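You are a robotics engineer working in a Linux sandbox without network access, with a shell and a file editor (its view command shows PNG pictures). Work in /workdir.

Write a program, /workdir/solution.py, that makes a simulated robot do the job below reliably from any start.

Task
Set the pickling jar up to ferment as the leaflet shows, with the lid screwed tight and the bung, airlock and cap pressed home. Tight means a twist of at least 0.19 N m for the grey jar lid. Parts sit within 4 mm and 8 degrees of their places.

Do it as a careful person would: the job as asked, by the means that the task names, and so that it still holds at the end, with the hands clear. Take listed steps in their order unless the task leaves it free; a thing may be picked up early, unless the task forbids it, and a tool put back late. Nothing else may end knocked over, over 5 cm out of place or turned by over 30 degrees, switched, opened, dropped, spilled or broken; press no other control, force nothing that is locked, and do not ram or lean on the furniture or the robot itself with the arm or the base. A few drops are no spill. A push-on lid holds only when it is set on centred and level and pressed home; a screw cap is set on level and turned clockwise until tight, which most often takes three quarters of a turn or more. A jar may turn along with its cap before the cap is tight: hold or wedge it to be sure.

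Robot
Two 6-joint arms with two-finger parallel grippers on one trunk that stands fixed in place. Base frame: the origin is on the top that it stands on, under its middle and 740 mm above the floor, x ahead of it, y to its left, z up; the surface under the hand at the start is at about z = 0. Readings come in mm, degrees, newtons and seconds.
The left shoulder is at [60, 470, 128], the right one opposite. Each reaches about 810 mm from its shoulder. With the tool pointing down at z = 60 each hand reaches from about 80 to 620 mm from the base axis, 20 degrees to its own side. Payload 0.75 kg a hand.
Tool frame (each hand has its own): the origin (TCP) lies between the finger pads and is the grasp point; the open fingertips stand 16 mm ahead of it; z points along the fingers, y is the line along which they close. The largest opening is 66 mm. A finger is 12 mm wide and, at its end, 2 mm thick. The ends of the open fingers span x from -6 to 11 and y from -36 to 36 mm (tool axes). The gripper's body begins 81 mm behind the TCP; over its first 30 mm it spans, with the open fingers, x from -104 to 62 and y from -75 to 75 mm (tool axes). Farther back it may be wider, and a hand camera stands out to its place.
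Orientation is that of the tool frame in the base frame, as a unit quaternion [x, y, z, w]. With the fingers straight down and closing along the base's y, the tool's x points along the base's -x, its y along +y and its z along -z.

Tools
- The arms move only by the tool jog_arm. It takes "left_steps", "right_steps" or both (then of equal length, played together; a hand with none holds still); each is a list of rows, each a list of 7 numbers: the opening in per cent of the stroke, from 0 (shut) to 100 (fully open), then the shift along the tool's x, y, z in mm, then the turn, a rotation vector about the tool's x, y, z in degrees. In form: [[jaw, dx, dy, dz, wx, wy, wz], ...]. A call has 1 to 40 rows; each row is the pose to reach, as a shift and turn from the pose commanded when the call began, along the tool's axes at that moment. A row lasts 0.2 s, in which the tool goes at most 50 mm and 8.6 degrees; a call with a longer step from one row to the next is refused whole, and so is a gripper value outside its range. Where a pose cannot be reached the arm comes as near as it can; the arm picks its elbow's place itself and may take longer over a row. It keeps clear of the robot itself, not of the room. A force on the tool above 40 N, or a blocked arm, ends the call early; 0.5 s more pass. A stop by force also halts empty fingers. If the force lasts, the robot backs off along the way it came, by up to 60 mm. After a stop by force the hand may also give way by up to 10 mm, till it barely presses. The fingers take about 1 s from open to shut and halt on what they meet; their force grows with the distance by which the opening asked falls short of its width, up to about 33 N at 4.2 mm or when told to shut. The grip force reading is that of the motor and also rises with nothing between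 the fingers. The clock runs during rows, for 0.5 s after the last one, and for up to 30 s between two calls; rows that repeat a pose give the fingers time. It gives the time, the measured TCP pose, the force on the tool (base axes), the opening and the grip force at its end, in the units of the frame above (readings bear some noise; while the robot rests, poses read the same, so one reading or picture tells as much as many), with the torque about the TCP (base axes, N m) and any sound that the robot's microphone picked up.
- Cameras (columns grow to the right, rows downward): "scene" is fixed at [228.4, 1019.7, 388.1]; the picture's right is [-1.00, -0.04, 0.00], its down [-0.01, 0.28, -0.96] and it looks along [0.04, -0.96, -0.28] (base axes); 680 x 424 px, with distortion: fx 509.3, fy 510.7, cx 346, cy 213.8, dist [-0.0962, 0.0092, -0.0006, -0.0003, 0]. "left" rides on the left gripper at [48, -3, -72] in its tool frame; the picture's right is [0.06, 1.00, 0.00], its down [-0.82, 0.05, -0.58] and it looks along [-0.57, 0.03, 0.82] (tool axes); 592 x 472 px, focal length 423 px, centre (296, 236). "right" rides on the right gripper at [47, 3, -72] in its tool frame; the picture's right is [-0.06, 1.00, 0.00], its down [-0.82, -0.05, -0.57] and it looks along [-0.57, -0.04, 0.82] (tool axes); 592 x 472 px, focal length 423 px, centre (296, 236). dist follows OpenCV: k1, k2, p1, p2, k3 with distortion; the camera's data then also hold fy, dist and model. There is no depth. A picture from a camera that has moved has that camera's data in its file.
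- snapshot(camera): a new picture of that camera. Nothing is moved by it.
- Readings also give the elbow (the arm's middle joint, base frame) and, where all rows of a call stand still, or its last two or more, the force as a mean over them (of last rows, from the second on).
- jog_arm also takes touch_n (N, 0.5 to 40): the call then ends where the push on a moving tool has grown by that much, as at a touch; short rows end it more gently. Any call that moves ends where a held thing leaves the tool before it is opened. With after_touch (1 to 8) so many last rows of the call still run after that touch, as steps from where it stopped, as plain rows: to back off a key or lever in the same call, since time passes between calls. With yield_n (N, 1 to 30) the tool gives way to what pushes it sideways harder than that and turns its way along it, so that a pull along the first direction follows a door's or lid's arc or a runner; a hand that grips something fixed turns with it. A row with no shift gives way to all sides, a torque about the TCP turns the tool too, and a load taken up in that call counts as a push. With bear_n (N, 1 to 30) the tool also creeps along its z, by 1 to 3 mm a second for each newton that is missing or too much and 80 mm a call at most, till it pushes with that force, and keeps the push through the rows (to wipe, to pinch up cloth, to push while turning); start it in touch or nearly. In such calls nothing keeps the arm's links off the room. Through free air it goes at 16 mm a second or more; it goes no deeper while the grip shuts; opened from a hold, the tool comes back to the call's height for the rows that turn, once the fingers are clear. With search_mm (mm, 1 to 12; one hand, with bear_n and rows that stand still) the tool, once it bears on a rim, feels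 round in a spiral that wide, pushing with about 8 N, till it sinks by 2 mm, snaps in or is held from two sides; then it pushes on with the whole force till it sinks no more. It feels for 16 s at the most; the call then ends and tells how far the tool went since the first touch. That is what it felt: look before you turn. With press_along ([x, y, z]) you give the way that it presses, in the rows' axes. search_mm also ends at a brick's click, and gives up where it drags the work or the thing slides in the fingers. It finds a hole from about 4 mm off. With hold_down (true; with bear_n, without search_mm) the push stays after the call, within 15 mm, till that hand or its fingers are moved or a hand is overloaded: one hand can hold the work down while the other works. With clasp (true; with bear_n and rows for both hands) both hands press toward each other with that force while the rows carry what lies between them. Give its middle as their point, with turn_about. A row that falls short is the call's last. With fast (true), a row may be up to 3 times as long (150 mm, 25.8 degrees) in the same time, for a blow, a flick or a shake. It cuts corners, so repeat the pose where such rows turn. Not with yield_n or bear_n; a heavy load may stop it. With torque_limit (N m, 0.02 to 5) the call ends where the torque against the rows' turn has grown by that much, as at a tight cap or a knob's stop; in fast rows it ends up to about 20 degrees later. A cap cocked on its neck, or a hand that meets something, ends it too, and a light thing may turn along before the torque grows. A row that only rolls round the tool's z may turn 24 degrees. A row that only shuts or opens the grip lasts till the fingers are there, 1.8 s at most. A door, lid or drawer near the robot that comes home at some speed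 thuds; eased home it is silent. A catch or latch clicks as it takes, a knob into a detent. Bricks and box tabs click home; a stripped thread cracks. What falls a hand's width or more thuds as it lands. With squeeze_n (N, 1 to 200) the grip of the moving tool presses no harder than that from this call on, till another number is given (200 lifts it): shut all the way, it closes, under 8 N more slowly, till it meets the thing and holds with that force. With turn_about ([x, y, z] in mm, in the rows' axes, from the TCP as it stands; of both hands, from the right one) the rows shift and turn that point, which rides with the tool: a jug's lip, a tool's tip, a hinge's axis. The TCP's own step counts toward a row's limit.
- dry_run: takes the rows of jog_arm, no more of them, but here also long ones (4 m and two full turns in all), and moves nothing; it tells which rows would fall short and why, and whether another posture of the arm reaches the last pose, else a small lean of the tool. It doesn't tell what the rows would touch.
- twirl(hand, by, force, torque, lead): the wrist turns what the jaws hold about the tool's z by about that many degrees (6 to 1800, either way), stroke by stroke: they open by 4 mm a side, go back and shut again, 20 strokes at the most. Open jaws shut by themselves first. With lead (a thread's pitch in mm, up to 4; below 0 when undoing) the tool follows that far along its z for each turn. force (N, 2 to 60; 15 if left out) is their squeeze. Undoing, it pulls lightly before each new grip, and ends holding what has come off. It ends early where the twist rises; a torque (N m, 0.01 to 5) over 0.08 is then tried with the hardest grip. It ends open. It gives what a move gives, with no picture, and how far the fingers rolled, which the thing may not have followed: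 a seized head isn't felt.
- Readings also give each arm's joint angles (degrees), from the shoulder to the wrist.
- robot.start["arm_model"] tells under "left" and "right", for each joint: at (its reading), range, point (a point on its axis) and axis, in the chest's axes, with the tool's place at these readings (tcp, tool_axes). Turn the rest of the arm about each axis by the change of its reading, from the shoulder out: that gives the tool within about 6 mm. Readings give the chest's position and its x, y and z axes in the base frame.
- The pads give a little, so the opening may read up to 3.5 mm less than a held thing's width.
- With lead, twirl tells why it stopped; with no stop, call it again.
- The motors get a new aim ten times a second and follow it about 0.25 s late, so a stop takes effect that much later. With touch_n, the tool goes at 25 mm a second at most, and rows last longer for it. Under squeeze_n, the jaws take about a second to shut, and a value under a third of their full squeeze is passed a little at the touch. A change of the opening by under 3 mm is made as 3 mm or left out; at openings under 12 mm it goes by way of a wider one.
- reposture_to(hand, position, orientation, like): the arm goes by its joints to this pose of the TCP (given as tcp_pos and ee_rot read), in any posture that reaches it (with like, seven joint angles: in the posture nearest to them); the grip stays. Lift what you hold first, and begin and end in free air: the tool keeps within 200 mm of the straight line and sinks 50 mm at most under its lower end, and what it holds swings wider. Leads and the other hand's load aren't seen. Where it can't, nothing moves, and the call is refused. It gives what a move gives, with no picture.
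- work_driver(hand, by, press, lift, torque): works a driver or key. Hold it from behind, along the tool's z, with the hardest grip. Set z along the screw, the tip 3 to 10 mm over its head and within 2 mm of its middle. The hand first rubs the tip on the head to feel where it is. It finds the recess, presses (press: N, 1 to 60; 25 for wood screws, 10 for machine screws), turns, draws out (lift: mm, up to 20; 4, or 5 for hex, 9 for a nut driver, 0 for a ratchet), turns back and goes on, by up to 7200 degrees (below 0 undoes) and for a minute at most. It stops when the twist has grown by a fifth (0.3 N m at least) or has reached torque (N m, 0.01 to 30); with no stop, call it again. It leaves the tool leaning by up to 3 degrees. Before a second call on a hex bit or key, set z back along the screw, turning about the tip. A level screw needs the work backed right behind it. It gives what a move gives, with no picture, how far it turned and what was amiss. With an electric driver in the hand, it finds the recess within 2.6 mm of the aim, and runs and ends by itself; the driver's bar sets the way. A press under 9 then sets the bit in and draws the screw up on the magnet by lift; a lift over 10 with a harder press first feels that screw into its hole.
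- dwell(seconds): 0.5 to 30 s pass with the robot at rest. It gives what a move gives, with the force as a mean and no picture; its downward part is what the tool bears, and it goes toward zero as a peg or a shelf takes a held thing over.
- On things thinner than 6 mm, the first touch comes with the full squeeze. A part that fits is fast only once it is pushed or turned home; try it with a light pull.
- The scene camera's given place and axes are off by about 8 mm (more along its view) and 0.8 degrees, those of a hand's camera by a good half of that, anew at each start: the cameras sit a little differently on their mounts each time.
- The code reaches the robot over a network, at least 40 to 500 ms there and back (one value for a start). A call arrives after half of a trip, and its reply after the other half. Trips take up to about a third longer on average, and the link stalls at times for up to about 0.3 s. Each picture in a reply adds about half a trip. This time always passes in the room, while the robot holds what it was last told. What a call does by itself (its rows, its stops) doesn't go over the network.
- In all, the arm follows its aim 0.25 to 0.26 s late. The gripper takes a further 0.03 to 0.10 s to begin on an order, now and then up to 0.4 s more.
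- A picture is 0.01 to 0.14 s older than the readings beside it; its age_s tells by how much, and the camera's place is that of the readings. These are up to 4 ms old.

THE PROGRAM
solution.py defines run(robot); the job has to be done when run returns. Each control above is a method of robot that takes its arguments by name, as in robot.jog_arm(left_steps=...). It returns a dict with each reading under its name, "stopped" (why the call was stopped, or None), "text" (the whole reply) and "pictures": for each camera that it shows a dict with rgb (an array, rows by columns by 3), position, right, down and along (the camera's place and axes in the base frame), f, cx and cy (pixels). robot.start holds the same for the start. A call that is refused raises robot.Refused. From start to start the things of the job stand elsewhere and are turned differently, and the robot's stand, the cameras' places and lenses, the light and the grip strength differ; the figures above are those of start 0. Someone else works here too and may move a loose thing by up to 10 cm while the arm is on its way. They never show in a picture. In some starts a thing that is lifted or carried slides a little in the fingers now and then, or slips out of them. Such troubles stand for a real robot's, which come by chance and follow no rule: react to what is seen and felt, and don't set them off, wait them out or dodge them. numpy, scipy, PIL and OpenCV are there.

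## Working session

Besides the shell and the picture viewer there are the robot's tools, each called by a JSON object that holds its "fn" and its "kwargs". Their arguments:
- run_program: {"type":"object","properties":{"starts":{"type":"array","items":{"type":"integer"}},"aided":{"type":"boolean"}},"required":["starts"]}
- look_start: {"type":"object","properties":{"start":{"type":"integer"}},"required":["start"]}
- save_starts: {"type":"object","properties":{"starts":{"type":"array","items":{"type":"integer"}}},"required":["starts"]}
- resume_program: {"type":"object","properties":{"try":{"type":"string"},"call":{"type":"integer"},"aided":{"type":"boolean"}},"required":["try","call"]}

Start 0 reads:
clock: 0.0
left_tcp_pos: [328.1, 259.8, 275.6]
left_ee_rot: [0.0, 1.0, 0.004, -0.004]
left_contact_force: [0.3, 0.6, -0.9]
left_ft_torque: [0.04, -0.01, 0.0]
left_opening: 66.1
left_gripper_force: 0.1
left_joint angles: [38.1, -2.5, 0.0, 83.9, 0.0, 99.3, 38.0]
left_elbow: [96.1, 441.0, 430.1]
right_tcp_pos: [282.6, -66.7, 269.0]
right_ee_rot: [-0.001, 1.0, -0.006, -0.003]
right_contact_force: [0.6, -0.5, 1.0]
right_ft_torque: [0.01, -0.02, 0.03]
right_opening: 66.1
right_gripper_force: 0.1
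right_joint angles: [61.1, 24.4, 0.0, 47.8, 0.1, 108.7, 61.0]
right_elbow: [146.2, -313.9, 376.9]
chest position: [0.1, -0.2, 127.7]
chest axes: [[1.0, 0.0, 0.0], [0.0, 1.0, 0.0], [0.0, 0.0, 1.0]]
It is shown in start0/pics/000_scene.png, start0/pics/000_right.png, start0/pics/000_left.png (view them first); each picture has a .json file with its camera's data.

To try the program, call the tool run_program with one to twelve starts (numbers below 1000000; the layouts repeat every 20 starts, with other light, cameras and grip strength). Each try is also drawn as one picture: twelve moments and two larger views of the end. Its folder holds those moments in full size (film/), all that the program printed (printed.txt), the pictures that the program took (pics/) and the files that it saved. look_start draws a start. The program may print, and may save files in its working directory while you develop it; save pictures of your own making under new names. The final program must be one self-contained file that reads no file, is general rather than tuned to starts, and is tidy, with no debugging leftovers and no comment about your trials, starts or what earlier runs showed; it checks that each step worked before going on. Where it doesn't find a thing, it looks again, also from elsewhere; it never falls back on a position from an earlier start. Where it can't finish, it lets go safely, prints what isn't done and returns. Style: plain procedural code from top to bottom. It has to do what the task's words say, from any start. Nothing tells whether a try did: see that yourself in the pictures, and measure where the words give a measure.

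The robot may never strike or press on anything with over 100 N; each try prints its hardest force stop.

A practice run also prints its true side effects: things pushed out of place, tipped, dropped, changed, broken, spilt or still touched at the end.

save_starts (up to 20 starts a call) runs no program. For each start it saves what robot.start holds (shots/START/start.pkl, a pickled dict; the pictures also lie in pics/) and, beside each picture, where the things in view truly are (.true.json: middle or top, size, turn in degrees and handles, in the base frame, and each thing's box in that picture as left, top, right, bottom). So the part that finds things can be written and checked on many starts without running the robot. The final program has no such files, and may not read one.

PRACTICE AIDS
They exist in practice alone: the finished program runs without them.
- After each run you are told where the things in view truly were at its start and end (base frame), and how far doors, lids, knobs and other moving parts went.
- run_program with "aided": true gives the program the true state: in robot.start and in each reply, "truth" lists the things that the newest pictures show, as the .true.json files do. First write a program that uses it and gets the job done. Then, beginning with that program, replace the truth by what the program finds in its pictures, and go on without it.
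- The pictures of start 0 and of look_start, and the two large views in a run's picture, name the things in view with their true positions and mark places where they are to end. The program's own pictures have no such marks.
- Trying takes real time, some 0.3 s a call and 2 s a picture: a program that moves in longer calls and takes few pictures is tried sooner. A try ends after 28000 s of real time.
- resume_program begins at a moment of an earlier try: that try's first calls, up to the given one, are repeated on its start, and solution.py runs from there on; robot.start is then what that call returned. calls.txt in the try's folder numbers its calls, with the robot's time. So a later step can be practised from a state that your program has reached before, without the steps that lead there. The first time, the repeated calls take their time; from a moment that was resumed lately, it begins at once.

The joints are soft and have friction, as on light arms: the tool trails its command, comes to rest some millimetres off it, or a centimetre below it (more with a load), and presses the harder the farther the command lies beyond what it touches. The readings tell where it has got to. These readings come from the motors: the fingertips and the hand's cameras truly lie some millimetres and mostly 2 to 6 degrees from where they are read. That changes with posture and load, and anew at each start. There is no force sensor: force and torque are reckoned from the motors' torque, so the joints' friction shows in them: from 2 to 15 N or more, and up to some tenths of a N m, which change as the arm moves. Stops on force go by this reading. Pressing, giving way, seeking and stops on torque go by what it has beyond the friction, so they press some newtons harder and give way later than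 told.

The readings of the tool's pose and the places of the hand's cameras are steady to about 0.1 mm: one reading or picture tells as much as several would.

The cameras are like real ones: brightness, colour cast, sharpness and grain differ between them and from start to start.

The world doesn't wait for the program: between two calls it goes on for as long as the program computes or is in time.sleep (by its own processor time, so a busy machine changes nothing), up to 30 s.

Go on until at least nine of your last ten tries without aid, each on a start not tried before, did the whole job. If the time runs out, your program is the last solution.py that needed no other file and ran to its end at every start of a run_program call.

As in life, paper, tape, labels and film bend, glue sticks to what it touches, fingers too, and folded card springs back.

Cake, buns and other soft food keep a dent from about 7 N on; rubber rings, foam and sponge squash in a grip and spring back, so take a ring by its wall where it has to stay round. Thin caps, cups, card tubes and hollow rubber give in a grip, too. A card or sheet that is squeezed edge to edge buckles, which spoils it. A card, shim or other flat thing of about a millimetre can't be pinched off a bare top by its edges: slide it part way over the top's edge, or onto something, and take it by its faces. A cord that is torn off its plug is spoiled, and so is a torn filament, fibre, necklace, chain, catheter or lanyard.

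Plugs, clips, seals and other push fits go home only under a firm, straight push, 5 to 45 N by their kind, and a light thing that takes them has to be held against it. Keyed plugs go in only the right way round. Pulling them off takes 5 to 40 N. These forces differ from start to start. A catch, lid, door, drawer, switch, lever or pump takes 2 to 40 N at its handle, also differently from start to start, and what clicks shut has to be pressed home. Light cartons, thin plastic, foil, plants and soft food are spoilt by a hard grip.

```bash
cd /workdir; ls -laR . | head -50; cat start0/pics/*.json; nproc; free -g; python3 -V
```

```text
.:
total 16
drwxr-xr-x  4 agent agent 4096 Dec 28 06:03 .
drwxr-xr-x 22 root  root  4096 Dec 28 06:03 ..
drwxr-xr-x  2 agent agent 4096 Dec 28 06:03 pics
drwxr-xr-x  3 agent agent 4096 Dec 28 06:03 start0

./pics:
total 8
drwxr-xr-x 2 agent agent 4096 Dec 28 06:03 .
drwxr-xr-x 4 agent agent 4096 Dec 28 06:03 ..

./start0:
total 12
drwxr-xr-x 3 agent agent 4096 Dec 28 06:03 .
drwxr-xr-x 4 agent agent 4096 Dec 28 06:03 ..
drwxr-xr-x 2 agent agent 4096 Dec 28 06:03 pics

./start0/pics:
total 1152
drwxr-xr-x 2 agent agent   4096 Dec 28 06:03 .
drwxr-xr-x 3 agent agent   4096 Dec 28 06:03 ..
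-rw-r--r-- 1 agent agent    195 Jan  1  1970 000_left.json
-rw-r--r-- 1 agent agent 302583 Jan  1  1970 000_left.png
-rw-r--r-- 1 agent agent    196 Jan  1  1970 000_right.json
-rw-r--r-- 1 agent agent 406825 Jan  1  1970 000_right.png
-rw-r--r-- 1 agent agent    276 Jan  1  1970 000_scene.json
-rw-r--r-- 1 agent agent 446368 Jan  1  1970 000_scene.png
{"position": [282.6, 256.6, 347.9], "right": [-0.0597, 0.9982, 0.0065], "down": [0.8212, 0.0454, 0.5689], "along": [0.5676, 0.0393, -0.8224], "f": 423.1, "cx": 296.0, "cy": 236.0, "age_s": 0.106}{"position": [235.1, -62.5, 341.4], "right": [0.0587, 0.9982, -0.0131], "down": [0.8209, -0.0408, 0.5696], "along": [0.568, -0.0441, -0.8219], "f": 423.1, "cx": 296.0, "cy": 236.0, "age_s": 0.121}{"position": [228.4, 1019.7, 388.1], "right": [-0.999, -0.0442, 0.0], "down": [-0.0123, 0.2774, -0.9607], "along": [0.0425, -0.9597, -0.2777], "f": 509.3, "cx": 346.0, "cy": 213.8, "fy": 510.7, "dist": [-0.0962, 0.0092, -0.0006, -0.0003, 0], "model": "radial", "age_s": 0.097}2
               total        used        free      shared  buff/cache   available
Mem:               3           0           3           0           0           3
Swap:              0           0           0
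Python 3.13.15
```

View /workdir/start0/pics/000_scene.png

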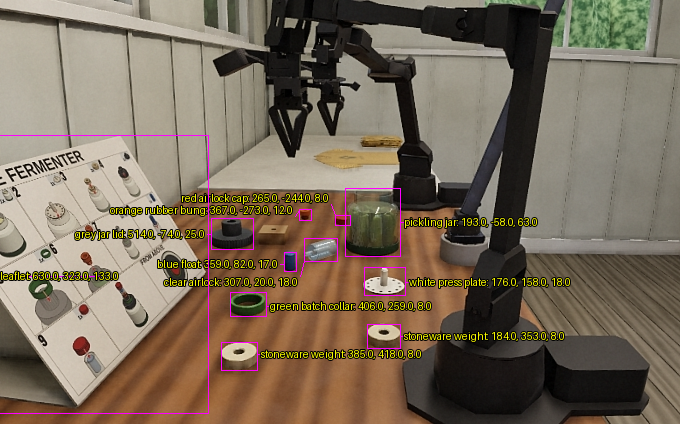

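View /workdir/start0/pics/000_right.png

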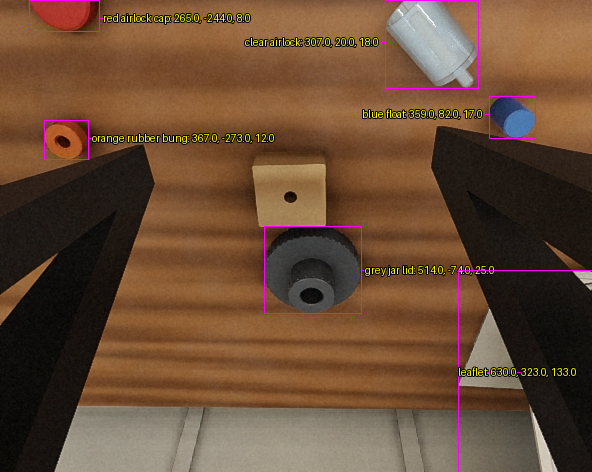

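View /workdir/start0/pics/000_left.png

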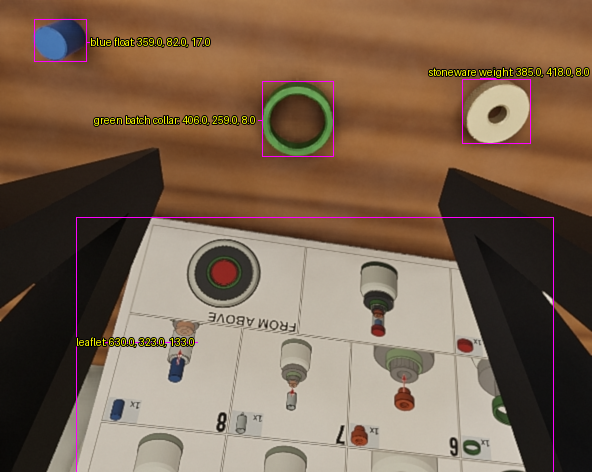

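{"fn": "save_starts", "kwargs": {"starts": [0,1,2,3,4,5,6,7,8,9,10,11,12,13,14,15,16,17,18,19]}}

```text
shots/0: start.pkl, pics/000_scene.true.json, pics/000_right.true.json, pics/000_left.true.json
shots/1: start.pkl, pics/000_scene.true.json, pics/000_right.true.json, pics/000_left.true.json
shots/2: start.pkl, pics/000_scene.true.json, pics/000_right.true.json, pics/000_left.true.json
shots/3: start.pkl, pics/000_scene.true.json, pics/000_right.true.json, pics/000_left.true.json
shots/4: start.pkl, pics/000_scene.true.json, pics/000_right.true.json, pics/000_left.true.json
shots/5: start.pkl, pics/000_scene.true.json, pics/000_right.true.json, pics/000_left.true.json
shots/6: start.pkl, pics/000_scene.true.json, pics/000_right.true.json, pics/000_left.true.json
shots/7: start.pkl, pics/000_scene.true.json, pics/000_right.true.json, pics/000_left.true.json
shots/8: start.pkl, pics/000_scene.true.json, pics/000_right.true.json, pics/000_left.true.json
shots/9: start.pkl, pics/000_scene.true.json, pics/000_right.true.json, pics/000_left.true.json
shots/10: start.pkl, pics/000_scene.true.json, pics/000_right.true.json, pics/000_left.true.json
shots/11: start.pkl, pics/000_scene.true.json, pics/000_right.true.json, pics/000_left.true.json
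shots/12: start.pkl, pics/000_scene.true.json, pics/000_right.true.json, pics/000_left.true.json
shots/13: start.pkl, pics/000_scene.true.json, pics/000_right.true.json, pics/000_left.true.json
shots/14: start.pkl, pics/000_scene.true.json, pics/000_right.true.json, pics/000_left.true.json
shots/15: start.pkl, pics/000_scene.true.json, pics/000_right.true.json, pics/000_left.true.json
shots/16: start.pkl, pics/000_scene.true.json, pics/000_right.true.json, pics/000_left.true.json
shots/17: start.pkl, pics/000_scene.true.json, pics/000_right.true.json, pics/000_left.true.json
shots/18: start.pkl, pics/000_scene.true.json, pics/000_right.true.json, pics/000_left.true.json
shots/19: start.pkl, pics/000_scene.true.json, pics/000_right.true.json, pics/000_left.true.json
```

```bash
cd /workdir; ls -R shots/0; cat shots/0/pics/000_scene.true.json; echo; cat shots/0/pics/000_right.true.json; echo; python3 -c "
import pickle,pprint
s=pickle.load(open('shots/0/start.pkl','rb'))
for k,v in s.items():
    if k=='pictures':
        for c,p in v.items(): print(c,{a:(b if a!='rgb' else b.shape) for a,b in p.items()})
    else: print(k,':',v)
"; pip list 2>/dev/null
```

```text
shots/0:
pics
start.pkl

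shots/0/pics:
000_left.json
000_left.png
000_left.true.json
000_right.json
000_right.png
000_right.true.json
000_scene.json
000_scene.png
000_scene.true.json
{"time_s": 0.0, "things": [{"name": "pickling jar", "centre": [193.0, -58.0, 63.0], "size": [120.0, 120.0, 126.0], "yaw": -125.0, "tilt": 0, "foot_top_z": [0.0, 126.0], "box": [345, 188, 400, 256]}, {"name": "white press plate", "centre": [176.0, 158.0, 18.0], "size": [75.0, 75.0, 36.0], "yaw": 108.0, "tilt": 0, "foot_top_z": [0.0, 36.0], "box": [364, 267, 405, 295]}, {"name": "stoneware weight", "centre": [184.0, 353.0, 8.0], "size": [47.0, 47.0, 15.0], "yaw": 118.0, "tilt": 0, "foot_top_z": [0.0, 15.0], "box": [367, 324, 400, 348]}, {"name": "stoneware weight", "centre": [385.0, 418.0, 8.0], "size": [47.0, 47.0, 15.0], "yaw": 0.0, "tilt": 0, "foot_top_z": [0.0, 15.0], "box": [221, 342, 257, 370]}, {"name": "green batch collar", "centre": [406.0, 259.0, 8.0], "size": [57.0, 58.0, 16.0], "yaw": -139.0, "tilt": 0, "foot_top_z": [0.0, 16.0], "box": [230, 292, 266, 316]}, {"name": "blue float", "centre": [359.0, 82.0, 17.0], "size": [22.0, 22.0, 34.0], "yaw": -22.0, "tilt": 0, "foot_top_z": [0.0, 34.0], "box": [284, 252, 296, 271]}, {"name": "grey jar lid", "centre": [514.0, -74.0, 25.0], "size": [96.0, 96.0, 50.0], "yaw": -166.0, "tilt": 0, "foot_top_z": [0.0, 50.0], "box": [211, 218, 253, 249]}, {"name": "orange rubber bung", "centre": [367.0, -273.0, 12.0], "size": [30.0, 30.0, 24.0], "yaw": -130.0, "tilt": 0, "foot_top_z": [0.0, 24.0], "box": [299, 209, 311, 220]}, {"name": "clear airlock", "centre": [307.0, 20.0, 18.0], "size": [36.0, 36.0, 74.0], "yaw": -46.0, "tilt": 90, "foot_top_z": [-7.0, 43.0], "box": [304, 238, 337, 261]}, {"name": "red airlock cap", "centre": [265.0, -244.0, 8.0], "size": [44.0, 44.0, 16.0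], "yaw": -18.0, "tilt": 0, "foot_top_z": [0.0, 17.0], "box": [335, 215, 350, 225]}, {"name": "leaflet", "centre": [630.0, 323.0, 133.0], "size": [420.0, 193.0, 265.0], "yaw": -94.0, "tilt": 0, "foot_top_z": [0.0, 265.0], "box": [-8, 135, 208, 413]}]}
{"time_s": 0.0, "things": [{"name": "pickling jar", "centre": [193.0, -58.0, 63.0], "size": [120.0, 120.0, 126.0], "yaw": -125.0, "tilt": 0, "foot_top_z": [0.0, 126.0]}, {"name": "white press plate", "centre": [176.0, 158.0, 18.0], "size": [75.0, 75.0, 36.0], "yaw": 108.0, "tilt": 0, "foot_top_z": [0.0, 36.0]}, {"name": "stoneware weight", "centre": [184.0, 353.0, 8.0], "size": [47.0, 47.0, 15.0], "yaw": 118.0, "tilt": 0, "foot_top_z": [0.0, 15.0]}, {"name": "stoneware weight", "centre": [385.0, 418.0, 8.0], "size": [47.0, 47.0, 15.0], "yaw": 0.0, "tilt": 0, "foot_top_z": [0.0, 15.0]}, {"name": "green batch collar", "centre": [406.0, 259.0, 8.0], "size": [57.0, 58.0, 16.0], "yaw": -139.0, "tilt": 0, "foot_top_z": [0.0, 16.0]}, {"name": "blue float", "centre": [359.0, 82.0, 17.0], "size": [22.0, 22.0, 34.0], "yaw": -22.0, "tilt": 0, "foot_top_z": [0.0, 34.0], "box": [489, 96, 535, 138]}, {"name": "grey jar lid", "centre": [514.0, -74.0, 25.0], "size": [96.0, 96.0, 50.0], "yaw": -166.0, "tilt": 0, "foot_top_z": [0.0, 50.0], "box": [264, 226, 361, 313]}, {"name": "orange rubber bung", "centre": [367.0, -273.0, 12.0], "size": [30.0, 30.0, 24.0], "yaw": -130.0, "tilt": 0, "foot_top_z": [0.0, 24.0], "box": [44, 120, 88, 159]}, {"name": "clear airlock", "centre": [307.0, 20.0, 18.0], "size": [36.0, 36.0, 74.0], "yaw": -46.0, "tilt": 90, "foot_top_z": [-7.0, 43.0], "box": [385, 0, 478, 88]}, {"name": "red airlock cap", "centre": [265.0, -244.0, 8.0], "size": [44.0, 44.0, 16.0], "yaw": -18.0, "tilt": 0, "foot_top_z": [0.0, 17.0], "box":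 [29, 0, 99, 31]}, {"name": "leaflet", "centre": [630.0, 323.0, 133.0], "size": [420.0, 193.0, 265.0], "yaw": -94.0, "tilt": 0, "foot_top_z": [0.0, 265.0], "box": [458, 270, 592, 472]}]}
stopped : None
text : clock: 0.0
left_tcp_pos: [328.1, 259.8, 275.6]
left_ee_rot: [0.0, 1.0, 0.004, -0.004]
left_contact_force: [0.3, 0.6, -0.9]
left_ft_torque: [0.04, -0.01, 0.0]
left_opening: 66.1
left_gripper_force: 0.1
left_joint angles: [38.1, -2.5, 0.0, 83.9, 0.0, 99.3, 38.0]
left_elbow: [96.1, 441.0, 430.1]
right_tcp_pos: [282.6, -66.7, 269.0]
right_ee_rot: [-0.001, 1.0, -0.006, -0.003]
right_contact_force: [0.6, -0.5, 1.0]
right_ft_torque: [0.01, -0.02, 0.03]
right_opening: 66.1
right_gripper_force: 0.1
right_joint angles: [61.1, 24.4, 0.0, 47.8, 0.1, 108.7, 61.0]
right_elbow: [146.2, -313.9, 376.9]
chest position: [0.1, -0.2, 127.7]
chest axes: [[1.0, 0.0, 0.0], [0.0, 1.0, 0.0], [0.0, 0.0, 1.0]]
clock : 0.0
left_tcp_pos : [328.1, 259.8, 275.6]
left_ee_rot : [0.0, 1.0, 0.004, -0.004]
left_contact_force : [0.3, 0.6, -0.9]
left_ft_torque : [0.04, -0.01, 0.0]
left_opening : 66.1
left_gripper_force : 0.1
left_joint angles : [38.1, -2.5, 0.0, 83.9, 0.0, 99.3, 38.0]
left_elbow : [96.1, 441.0, 430.1]
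right_tcp_pos : [282.6, -66.7, 269.0]
right_ee_rot : [-0.001, 1.0, -0.006, -0.003]
right_contact_force : [0.6, -0.5, 1.0]
right_ft_torque : [0.01, -0.02, 0.03]
right_opening : 66.1
right_gripper_force : 0.1
right_joint angles : [61.1, 24.4, 0.0, 47.8, 0.1, 108.7, 61.0]
right_elbow : [146.2, -313.9, 376.9]
chest position : [0.1, -0.2, 127.7]
chest axes : [[1.0, 0.0, 0.0], [0.0, 1.0, 0.0], [0.0, 0.0, 1.0]]
scene {'position': array([ 228.4, 1019.7,  388.1]), 'right': array([-0.999 , -0.0442,  0.    ]), 'down': array([-0.0123,  0.2774, -0.9607]), 'along': array([ 0.0425, -0.9597, -0.2777]), 'f': 509.3, 'cx': 346.0, 'cy': 213.8, 'fy': 510.7, 'dist': array([-0.0962,  0.0092, -0.0006, -0.0003,  0.    ]), 'model': 'radial', 'age_s': 0.097, 'rgb': (424, 680, 3)}
right {'position': array([235.1, -62.5, 341.4]), 'right': array([ 0.0587,  0.9982, -0.0131]), 'down': array([ 0.8209, -0.0408,  0.5696]), 'along': array([ 0.568 , -0.0441, -0.8219]), 'f': 423.1, 'cx': 296.0, 'cy': 236.0, 'age_s': 0.121, 'rgb': (472, 592, 3)}
left {'position': array([282.6, 256.6, 347.9]), 'right': array([-0.0597,  0.9982,  0.0065]), 'down': array([0.8212, 0.0454, 0.5689]), 'along': array([ 0.5676,  0.0393, -0.8224]), 'f': 423.1, 'cx': 296.0, 'cy': 236.0, 'age_s': 0.106, 'rgb': (472, 592, 3)}
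arm_model : {'left': {'at': [38.06, -2.52, 0.0, 83.88, 0.03, 99.27, 38.0], 'range': [[-175.0, 175.0], [-104.0, 70.0], [0.0, 0.0], [2.0, 178.0], [-175.0, 175.0], [-105.0, 126.0], [-175.0, 175.0]], 'point': [[60.0, 470.0, -48.0], [60.0, 470.0, 0.0], [60.0, 470.0, 0.0], [96.5, 441.5, 302.4], [252.2, 319.6, 332.4], [330.0, 258.6, 347.4], [329.1, 259.3, 242.7]], 'axis': [[0.0, 0.0, -1.0], [0.6164, 0.7874, 0.0], [0.0, 0.0, 0.0], [0.6164, 0.7874, 0.0], [-0.7785, 0.6094, -0.1502], [0.6165, 0.7874, -0.0005], [0.009, -0.0064, 0.9999]], 'slides': [False, False, False, False, False, False, False], 'tcp': [328.3, 259.9, 147.7], 'tool_axes': [[-1.0, 0.0002, 0.0082], [0.0003, 1.0, 0.0064], [-0.0082, 0.0064, -0.9999]]}, 'right': {'at': [61.1, 24.36, 0.0, 47.8, 0.07, 108.71, 61.03], 'range': [[-175.0, 175.0], [-104.0, 70.0], [0.0, 0.0], [2.0, 178.0], [-175.0, 175.0], [-105.0, 126.0], [-175.0, 175.0]], 'point': [[60.0, -470.0, -48.0], [60.0, -470.0, 0.0], [60.0, -470.0, 0.0], [146.0, -314.2, 248.8], [238.0, -147.5, 310.0], [284.0, -64.2, 340.7], [283.1, -65.5, 235.9]], 'axis': [[0.0, 0.0, 1.0], [-0.8755, 0.4832, 0.0], [0.0, 0.0, 0.0], [-0.8755, 0.4832, 0.0], [0.46, 0.8334, 0.3064], [-0.8757, 0.4829, 0.0012], [-0.0083, -0.0127, -0.9999]], 'slides': [False, False, False, False, False, False, False], 'tcp': [282.4, -66.7, 141.0], 'tool_axes': [[-1.0, -0.0009, 0.0075], [-0.001, 0.9999, -0.0126], [-0.0075, -0.0127, -0.9999]]}}
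```

```bash
cd /workdir; mkdir -p tmp; python3 -c "
from PIL import Image
for cam in ['scene','left','right']:
  for part in range(2):
    ims=[Image.open(f'shots/{i}/pics/000_{cam}.png') for i in range(part*10,part*10+10)]
    w,h=ims[0].size
    M=Image.new('RGB',(w*3,h*4))
    for i,im in enumerate(ims): M.paste(im,((i%3)*w,(i//3)*h))
    M.save(f'tmp/m_{cam}{part}.png')
"
```

```text
(no output)
```

View /workdir/tmp/m_scene0.png

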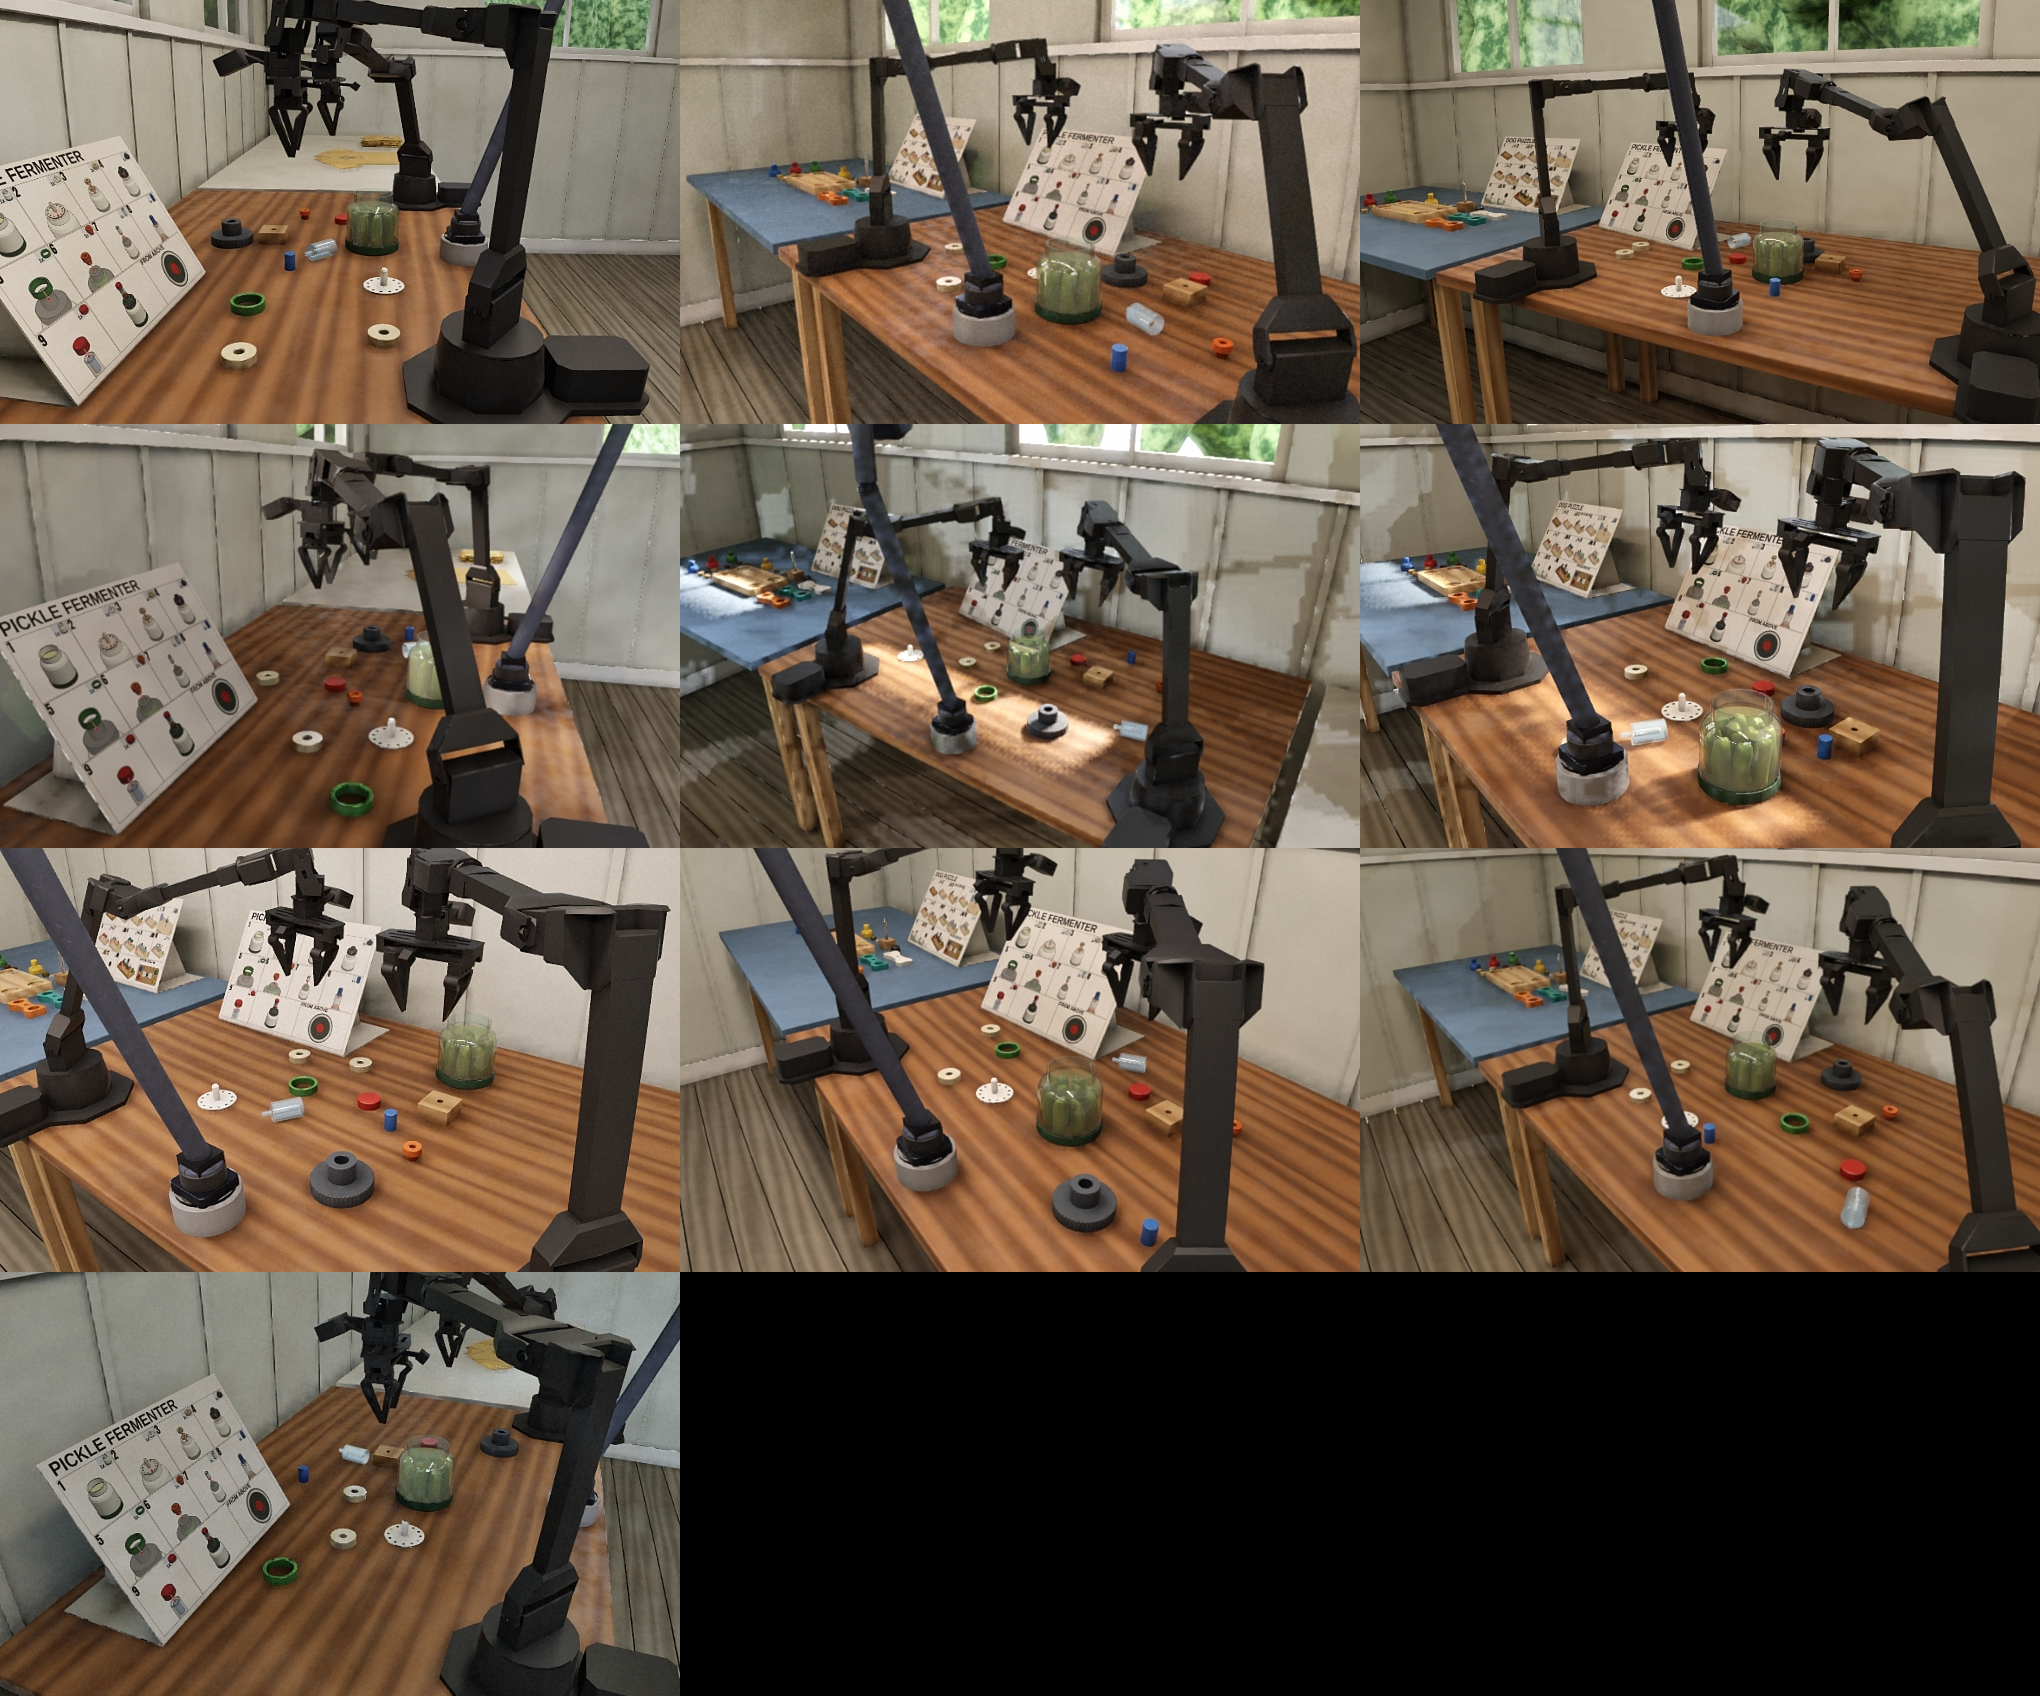

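View /workdir/tmp/m_scene1.png

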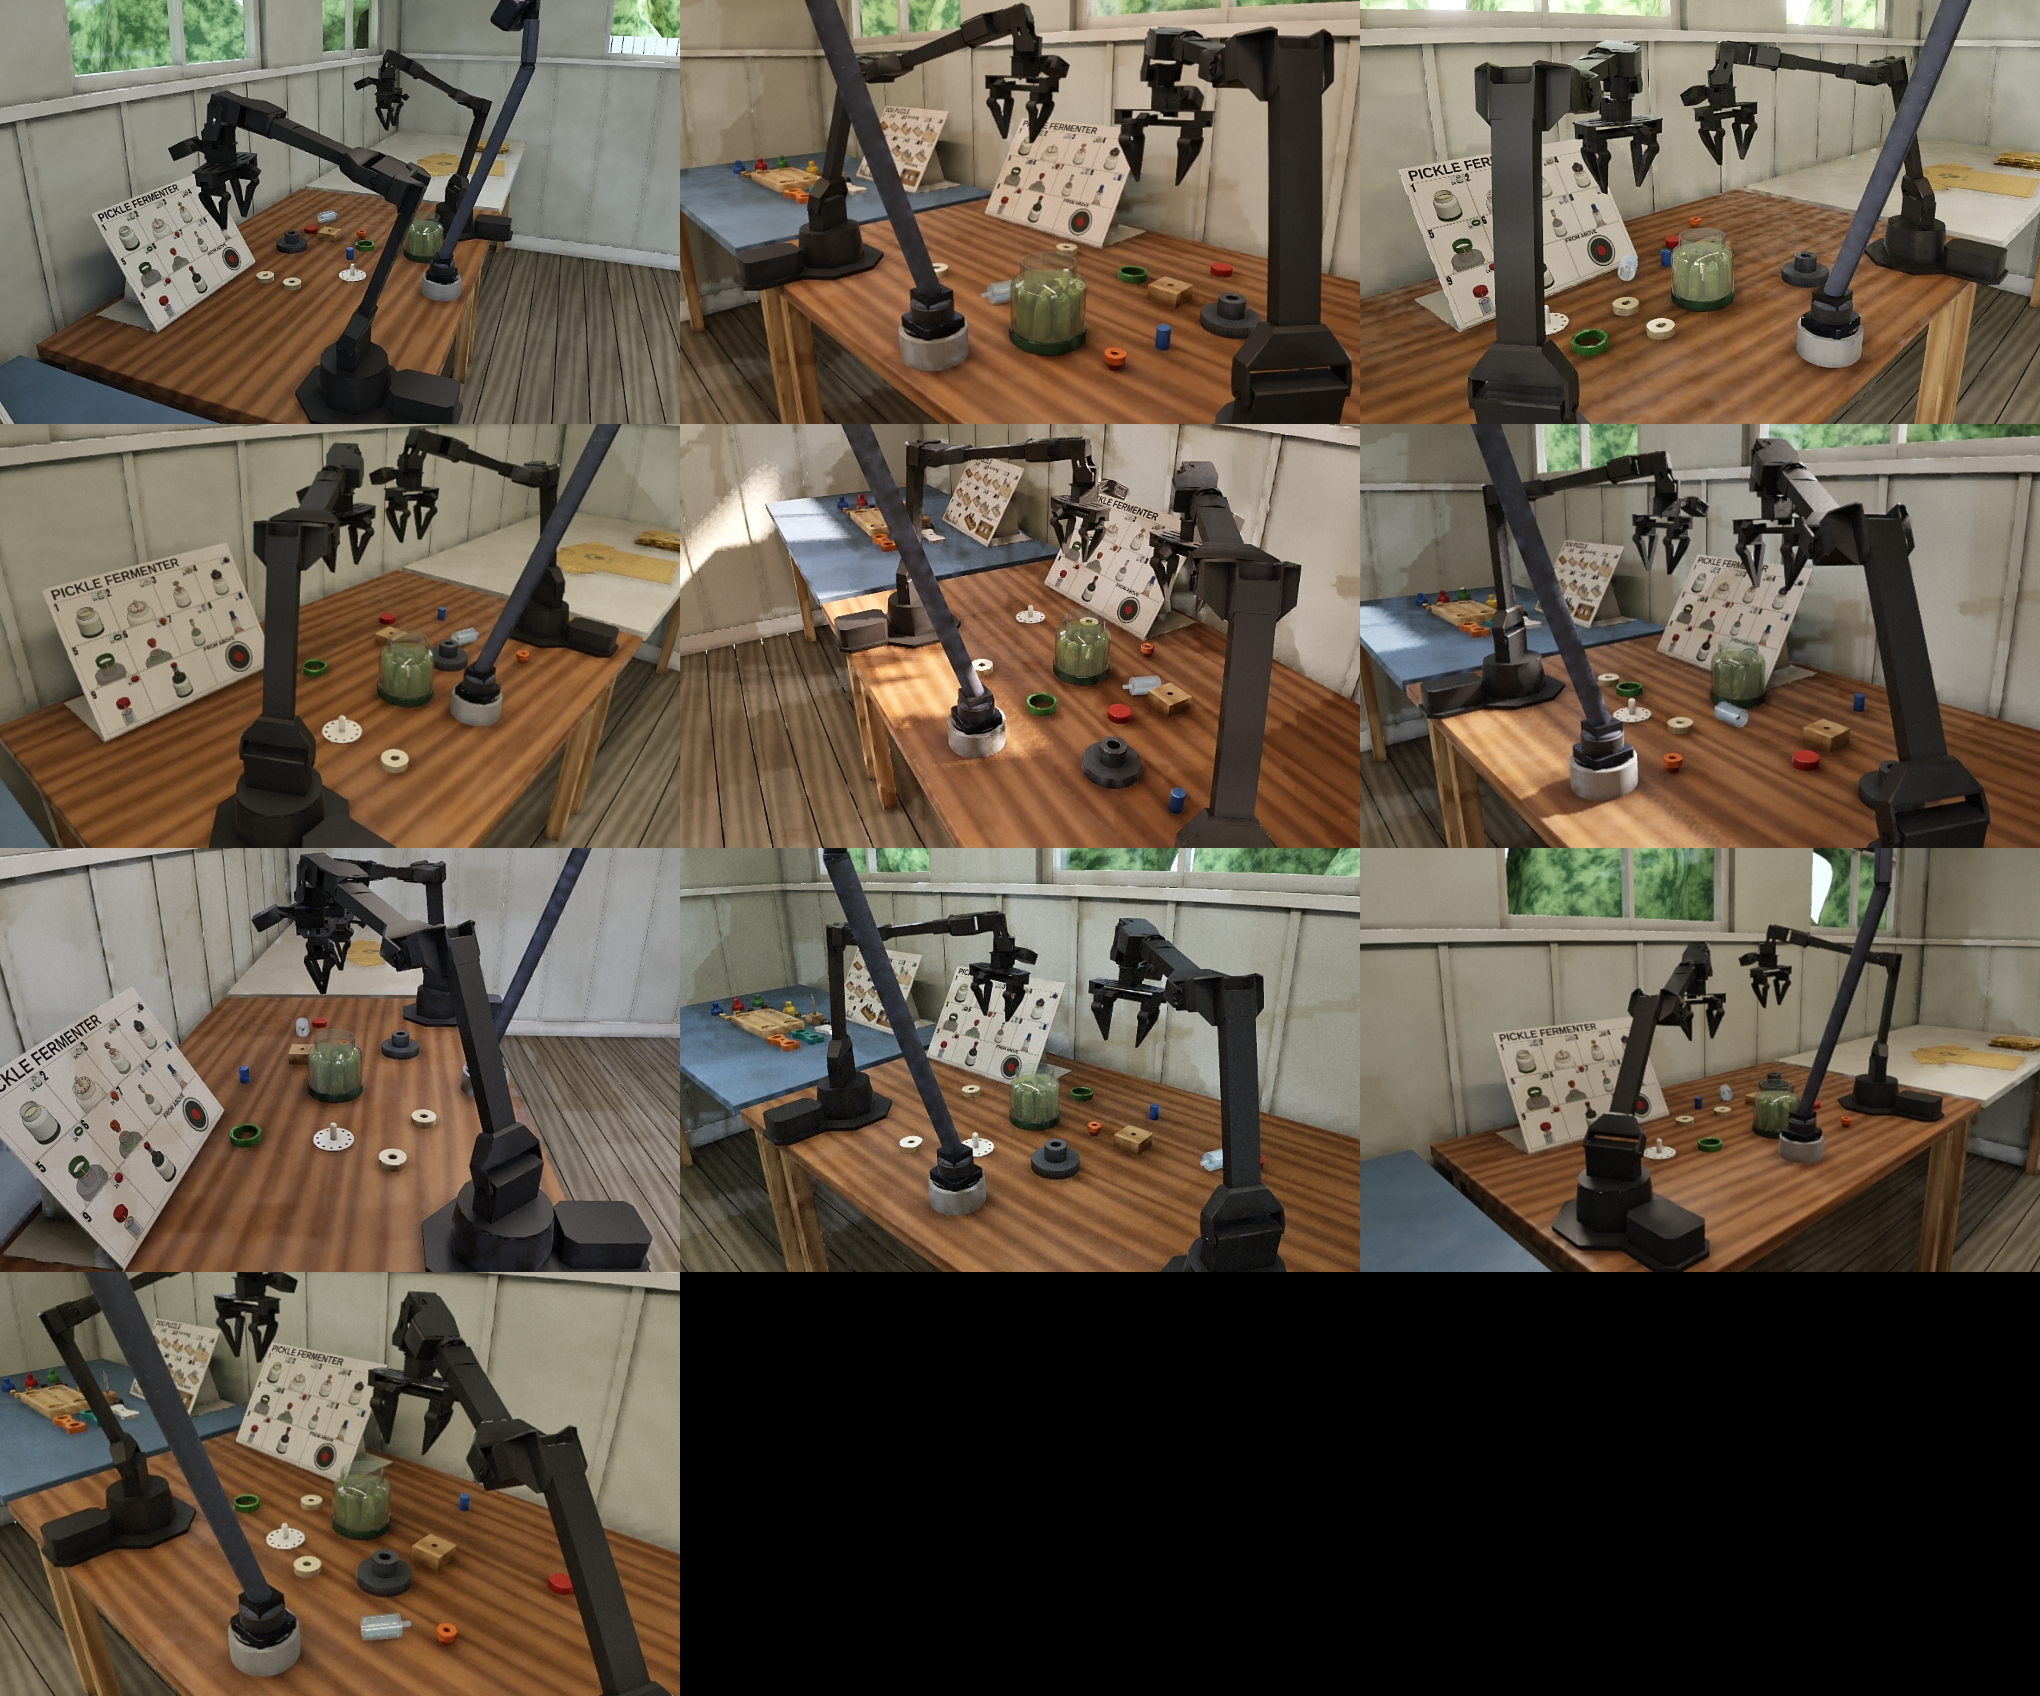

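```bash
cd /workdir; cat > tmp/layouts.py <<'E'
import json,pickle,numpy as np
for i in range(20):
    T={}
    for cam in ['scene','left','right']:
        for t in json.load(open(f'shots/{i}/pics/000_{cam}.true.json'))['things']:
            T[(t['name'],tuple(t['centre']))]=t
    s=pickle.load(open(f'shots/{i}/start.pkl','rb'))
    print(i,'L',s['left_tcp_pos'],'R',s['right_tcp_pos'],'cam',s['pictures']['scene']['position'], s['chest position'])
    print('   ',' | '.join(f"{k[0].split()[-1]} {int(k[1][0])},{int(k[1][1])}"+(f" y{int(t['yaw'])} t{t['tilt']}" if k[0] in('clear airlock','leaflet') else '') for k,t in sorted(T.items())))
    if i<3: print('   ',[ (k[0],t['size']) for k,t in sorted(T.items())])
S={}
for i in range(20):
    for t in json.load(open(f'shots/{i}/pics/000_scene.true.json'))['things']:
        S.setdefault(t['name'],set()).add((tuple(t['size']),t['tilt'],tuple(t['foot_top_z'])))
for k,v in S.items(): print(k,v)
E
python3 tmp/layouts.py; python3 -c "
import cv2,scipy,numpy;print(cv2.__version__,scipy.__version__,numpy.__version__)
try:
  import matplotlib;print('mpl')
except Exception as e: print(e)"
```

```text
0 L [328.1, 259.8, 275.6] R [282.6, -66.7, 269.0] cam [ 228.4 1019.7  388.1] [0.1, -0.2, 127.7]
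    float 359,82 | airlock 307,20 y-46 t90 | collar 406,259 | lid 514,-74 | leaflet 630,323 y-94 t0 | bung 367,-273 | jar 193,-58 | cap 265,-244 | weight 184,353 | weight 385,418 | plate 176,158
    [('blue float', [22.0, 22.0, 34.0]), ('clear airlock', [36.0, 36.0, 74.0]), ('green batch collar', [57.0, 58.0, 16.0]), ('grey jar lid', [96.0, 96.0, 50.0]), ('leaflet', [420.0, 193.0, 265.0]), ('orange rubber bung', [30.0, 30.0, 24.0]), ('pickling jar', [120.0, 120.0, 126.0]), ('red airlock cap', [44.0, 44.0, 16.0]), ('stoneware weight', [47.0, 47.0, 15.0]), ('stoneware weight', [47.0, 47.0, 15.0]), ('white press plate', [75.0, 75.0, 36.0])]
1 L [342.1, 241.6, 271.1] R [340.6, -98.4, 248.4] cam [-475.4 -630.7  385.4] [-0.0, 0.0, 128.0]
    float 77,-216 | airlock 212,-155 y-104 t90 | collar 214,248 | lid 367,2 | leaflet 559,314 y-91 t0 | bung 221,-300 | jar 166,-29 | cap 469,-114 | weight 64,198 | weight 203,380 | plate 261,130
    [('blue float', [22.0, 22.0, 34.0]), ('clear airlock', [36.0, 36.0, 74.0]), ('green batch collar', [57.0, 58.0, 16.0]), ('grey jar lid', [96.0, 96.0, 50.0]), ('leaflet', [420.0, 193.0, 265.0]), ('orange rubber bung', [30.0, 30.0, 24.0]), ('pickling jar', [120.0, 120.0, 126.0]), ('red airlock cap', [44.0, 44.0, 16.0]), ('stoneware weight', [47.0, 47.0, 15.0]), ('stoneware weight', [47.0, 47.0, 15.0]), ('white press plate', [75.0, 75.0, 36.0])]
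2 L [325.2, 262.6, 249.6] R [287.7, -38.3, 247.1] cam [-776.9 -425.3  393.2] [-0.0, -0.1, 128.0]
    float 194,-37 | airlock 506,191 y160 t90 | collar 280,213 | lid 484,-5 | leaflet 539,473 y-103 t0 | bung 363,-166 | jar 309,3 | cap 369,135 | weight 265,414 | weight 349,422 | plate 110,148
    [('blue float', [22.0, 22.0, 34.0]), ('clear airlock', [36.0, 36.0, 74.0]), ('green batch collar', [57.0, 58.0, 16.0]), ('grey jar lid', [96.0, 96.0, 50.0]), ('leaflet', [420.0, 193.0, 265.0]), ('orange rubber bung', [30.0, 30.0, 24.0]), ('pickling jar', [120.0, 120.0, 126.0]), ('red airlock cap', [44.0, 44.0, 16.0]), ('stoneware weight', [47.0, 47.0, 15.0]), ('stoneware weight', [47.0, 47.0, 15.0]), ('white press plate', [75.0, 75.0, 36.0])]
3 L [345.6, 79.4, 247.0] R [314.9, -162.0, 248.7] cam [ 73.6 974.6 427.3] [-0.1, -0.1, 128.0]
    float 241,-357 | airlock 200,-237 y31 t90 | collar 220,382 | lid 326,-276 | leaflet 574,315 y-91 t0 | bung 288,72 | jar 141,-3 | cap 346,3 | weight 327,246 | weight 494,7 | plate 198,187
4 L [328.8, 131.6, 248.4] R [323.1, -146.2, 273.9] cam [-700.4 -670.5  713.6] [0.1, 0.2, 128.0]
    float 574,-166 | airlock 241,-313 y-77 t90 | collar 188,60 | lid 165,-142 | leaflet 610,252 y-103 t0 | bung 468,-299 | jar 344,35 | cap 483,-42 | weight 287,203 | weight 407,209 | plate 234,376
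5 L [317.0, 157.4, 248.6] R [327.0, -135.7, 248.2] cam [-314.1 -569.   455.6] [0.0, 0.0, 128.0]
    float 305,-178 | airlock 123,47 y-26 t90 | collar 418,186 | lid 396,-77 | leaflet 597,254 y-91 t0 | bung 279,-100 | jar 162,-132 | cap 408,38 | weight 31,99 | weight 271,272 | plate 237,83
6 L [339.4, 102.4, 247.9] R [314.1, -164.6, 248.3] cam [-343.5 -503.1  515.8] [0.2, -0.1, 127.9]
    float 329,-92 | airlock 244,85 y-33 t90 | collar 349,125 | lid 154,-117 | leaflet 611,357 y-90 t0 | bung 275,-167 | jar 584,-114 | cap 375,-16 | weight 450,222 | weight 493,86 | plate 218,232
7 L [288.9, 204.9, 311.0] R [338.0, -106.8, 247.9] cam [-249.2 -628.6  556.7] [0.3, 0.1, 128.0]
    float 183,-316 | airlock 512,52 y-56 t90 | collar 339,271 | lid 152,-214 | leaflet 547,343 y-84 t0 | bung 491,-233 | jar 266,-40 | cap 452,-38 | weight 172,243 | weight 363,386 | plate 218,137
8 L [326.1, 263.0, 287.8] R [348.4, -63.7, 246.5] cam [-394.3 -533.6  528.8] [0.0, 0.1, 127.9]
    float 114,64 | airlock 141,-246 y25 t90 | collar 279,-10 | lid 518,48 | leaflet 603,407 y-91 t0 | bung 454,-122 | jar 329,168 | cap 237,-177 | weight 106,290 | weight 265,352 | plate 112,155
9 L [330.9, 256.8, 272.6] R [286.0, -50.0, 287.1] cam [ 112.8 1007.5  565.8] [-0.0, 0.2, 128.0]
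    float 569,72 | airlock 503,-66 y169 t90 | collar 463,391 | lid 178,-265 | leaflet 640,394 y-89 t0 | bung 284,-103 | jar 300,46 | cap 349,-214 | weight 398,261 | weight 436,97 | plate 298,202
10 L [300.3, 470.5, 325.5] R [251.8, -334.0, 372.1] cam [-222.4 1232.8  648.7] [-0.0, -0.0, 128.0]
    float 298,-112 | airlock 490,-395 y59 t90 | collar 284,-206 | lid 498,-125 | bung 323,-279 | jar 102,-219 | cap 502,-272 | weight 375,114 | weight 462,105 | plate 248,-5
11 L [271.4, 102.5, 293.9] R [321.9, -148.5, 249.4] cam [-390.8 -582.5  392.2] [-0.1, -0.0, 127.9]
    float 256,-225 | airlock 193,70 y-18 t90 | collar 456,-33 | lid 398,-267 | bung 158,-208 | jar 157,-80 | cap 608,-151 | weight 186,259 | weight 476,160 | plate 326,31
12 L [323.1, 146.4, 248.7] R [327.2, -136.3, 248.6] cam [-356.2  646.7  437.7] [0.1, -0.1, 127.9]
    float 449,-69 | airlock 473,18 y134 t90 | collar 289,245 | lid 183,-211 | leaflet 598,172 y-86 t0 | bung 584,-296 | jar 277,-4 | cap 528,-169 | weight 238,138 | weight 346,126 | plate 403,256
13 L [270.9, 105.0, 284.2] R [266.0, -116.0, 296.8] cam [-397.5  843.1  584.5] [0.1, -0.1, 128.1]
    float 306,-354 | airlock 178,-273 y69 t90 | collar 362,95 | lid 158,-149 | leaflet 552,343 y-90 t0 | bung 22,-268 | jar 151,33 | cap 411,-242 | weight 24,240 | weight 267,299 | plate 155,230
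14 L [313.5, 165.9, 248.8] R [336.4, -111.1, 247.0] cam [-302.6 -658.7  585.1] [0.2, 0.0, 127.9]
    float 186,-297 | airlock 350,-29 y-22 t90 | collar 151,28 | lid 158,-175 | leaflet 596,350 y-88 t0 | bung 470,82 | jar 296,101 | cap 261,-71 | weight 113,207 | weight 441,265 | plate 338,379
15 L [281.1, 216.2, 289.9] R [281.9, -69.7, 292.1] cam [-369.8 -637.4  405.8] [0.1, 0.1, 128.0]
    float 547,-96 | airlock 306,43 y-92 t90 | collar 255,304 | lid 285,-316 | leaflet 591,316 y-92 t0 | bung 102,-38 | jar 407,117 | cap 275,-167 | weight 213,77 | weight 256,390 | plate 183,189
16 L [341.6, 96.0, 269.1] R [318.4, -155.7, 248.9] cam [228.  995.3 533. ] [0.1, -0.2, 128.1]
    float 535,-16 | airlock 447,-320 y100 t90 | collar 475,214 | lid 178,-193 | leaflet 649,326 y-93 t0 | bung 321,-194 | jar 324,17 | cap 405,-371 | weight 141,141 | weight 202,277 | plate 311,211
17 L [302.4, 184.6, 249.3] R [333.5, -119.0, 248.1] cam [-504.1 -616.8  551.6] [0.1, 0.1, 128.0]
    float 514,-113 | airlock 398,-311 y-27 t90 | collar 505,90 | lid 200,-65 | leaflet 533,422 y-89 t0 | bung 358,-49 | jar 330,99 | cap 455,-366 | weight 59,211 | weight 333,320 | plate 145,105
18 L [289.4, 21.7, 246.3] R [311.1, -279.8, 305.7] cam [-646.9  950.8  475.6] [-0.2, -0.0, 128.1]
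    float 418,-82 | airlock 427,-211 y-40 t90 | collar 178,115 | lid 399,-415 | leaflet 528,230 y-91 t0 | bung 24,-240 | jar 138,-85 | cap 184,-323 | weight 332,-93 | weight 346,39 | plate 233,224
19 L [255.4, 332.0, 345.7] R [290.2, -12.0, 249.4] cam [-345.8 -455.1  545.7] [-0.1, -0.2, 128.1]
    float 578,20 | airlock 147,-106 y141 t90 | collar 256,373 | lid 252,-16 | leaflet 575,501 y-89 t0 | bung 195,-180 | jar 367,137 | cap 444,-257 | weight 181,103 | weight 359,273 | plate 223,208
pickling jar {((120.0, 120.0, 126.0), 0, (0.0, 126.0))}
white press plate {((75.0, 75.0, 36.0), 0, (0.0, 36.0))}
stoneware weight {((47.0, 47.0, 15.0), 0, (0.0, 15.0))}
green batch collar {((57.0, 58.0, 16.0), 0, (0.0, 16.0))}
blue float {((22.0, 22.0, 34.0), 0, (0.0, 34.0))}
grey jar lid {((96.0, 96.0, 50.0), 0, (0.0, 50.0))}
orange rubber bung {((30.0, 30.0, 24.0), 0, (0.0, 24.0))}
clear airlock {((36.0, 36.0, 74.0), 90, (-7.0, 43.0)), ((36.0, 36.0, 74.0), 90, (0.0, 36.0))}
red airlock cap {((44.0, 44.0, 16.0), 0, (0.0, 17.0))}
leaflet {((420.0, 193.0, 265.0), 0, (0.0, 265.0))}
4.12.0 1.16.1 2.3.5
No module named 'matplotlib'
```

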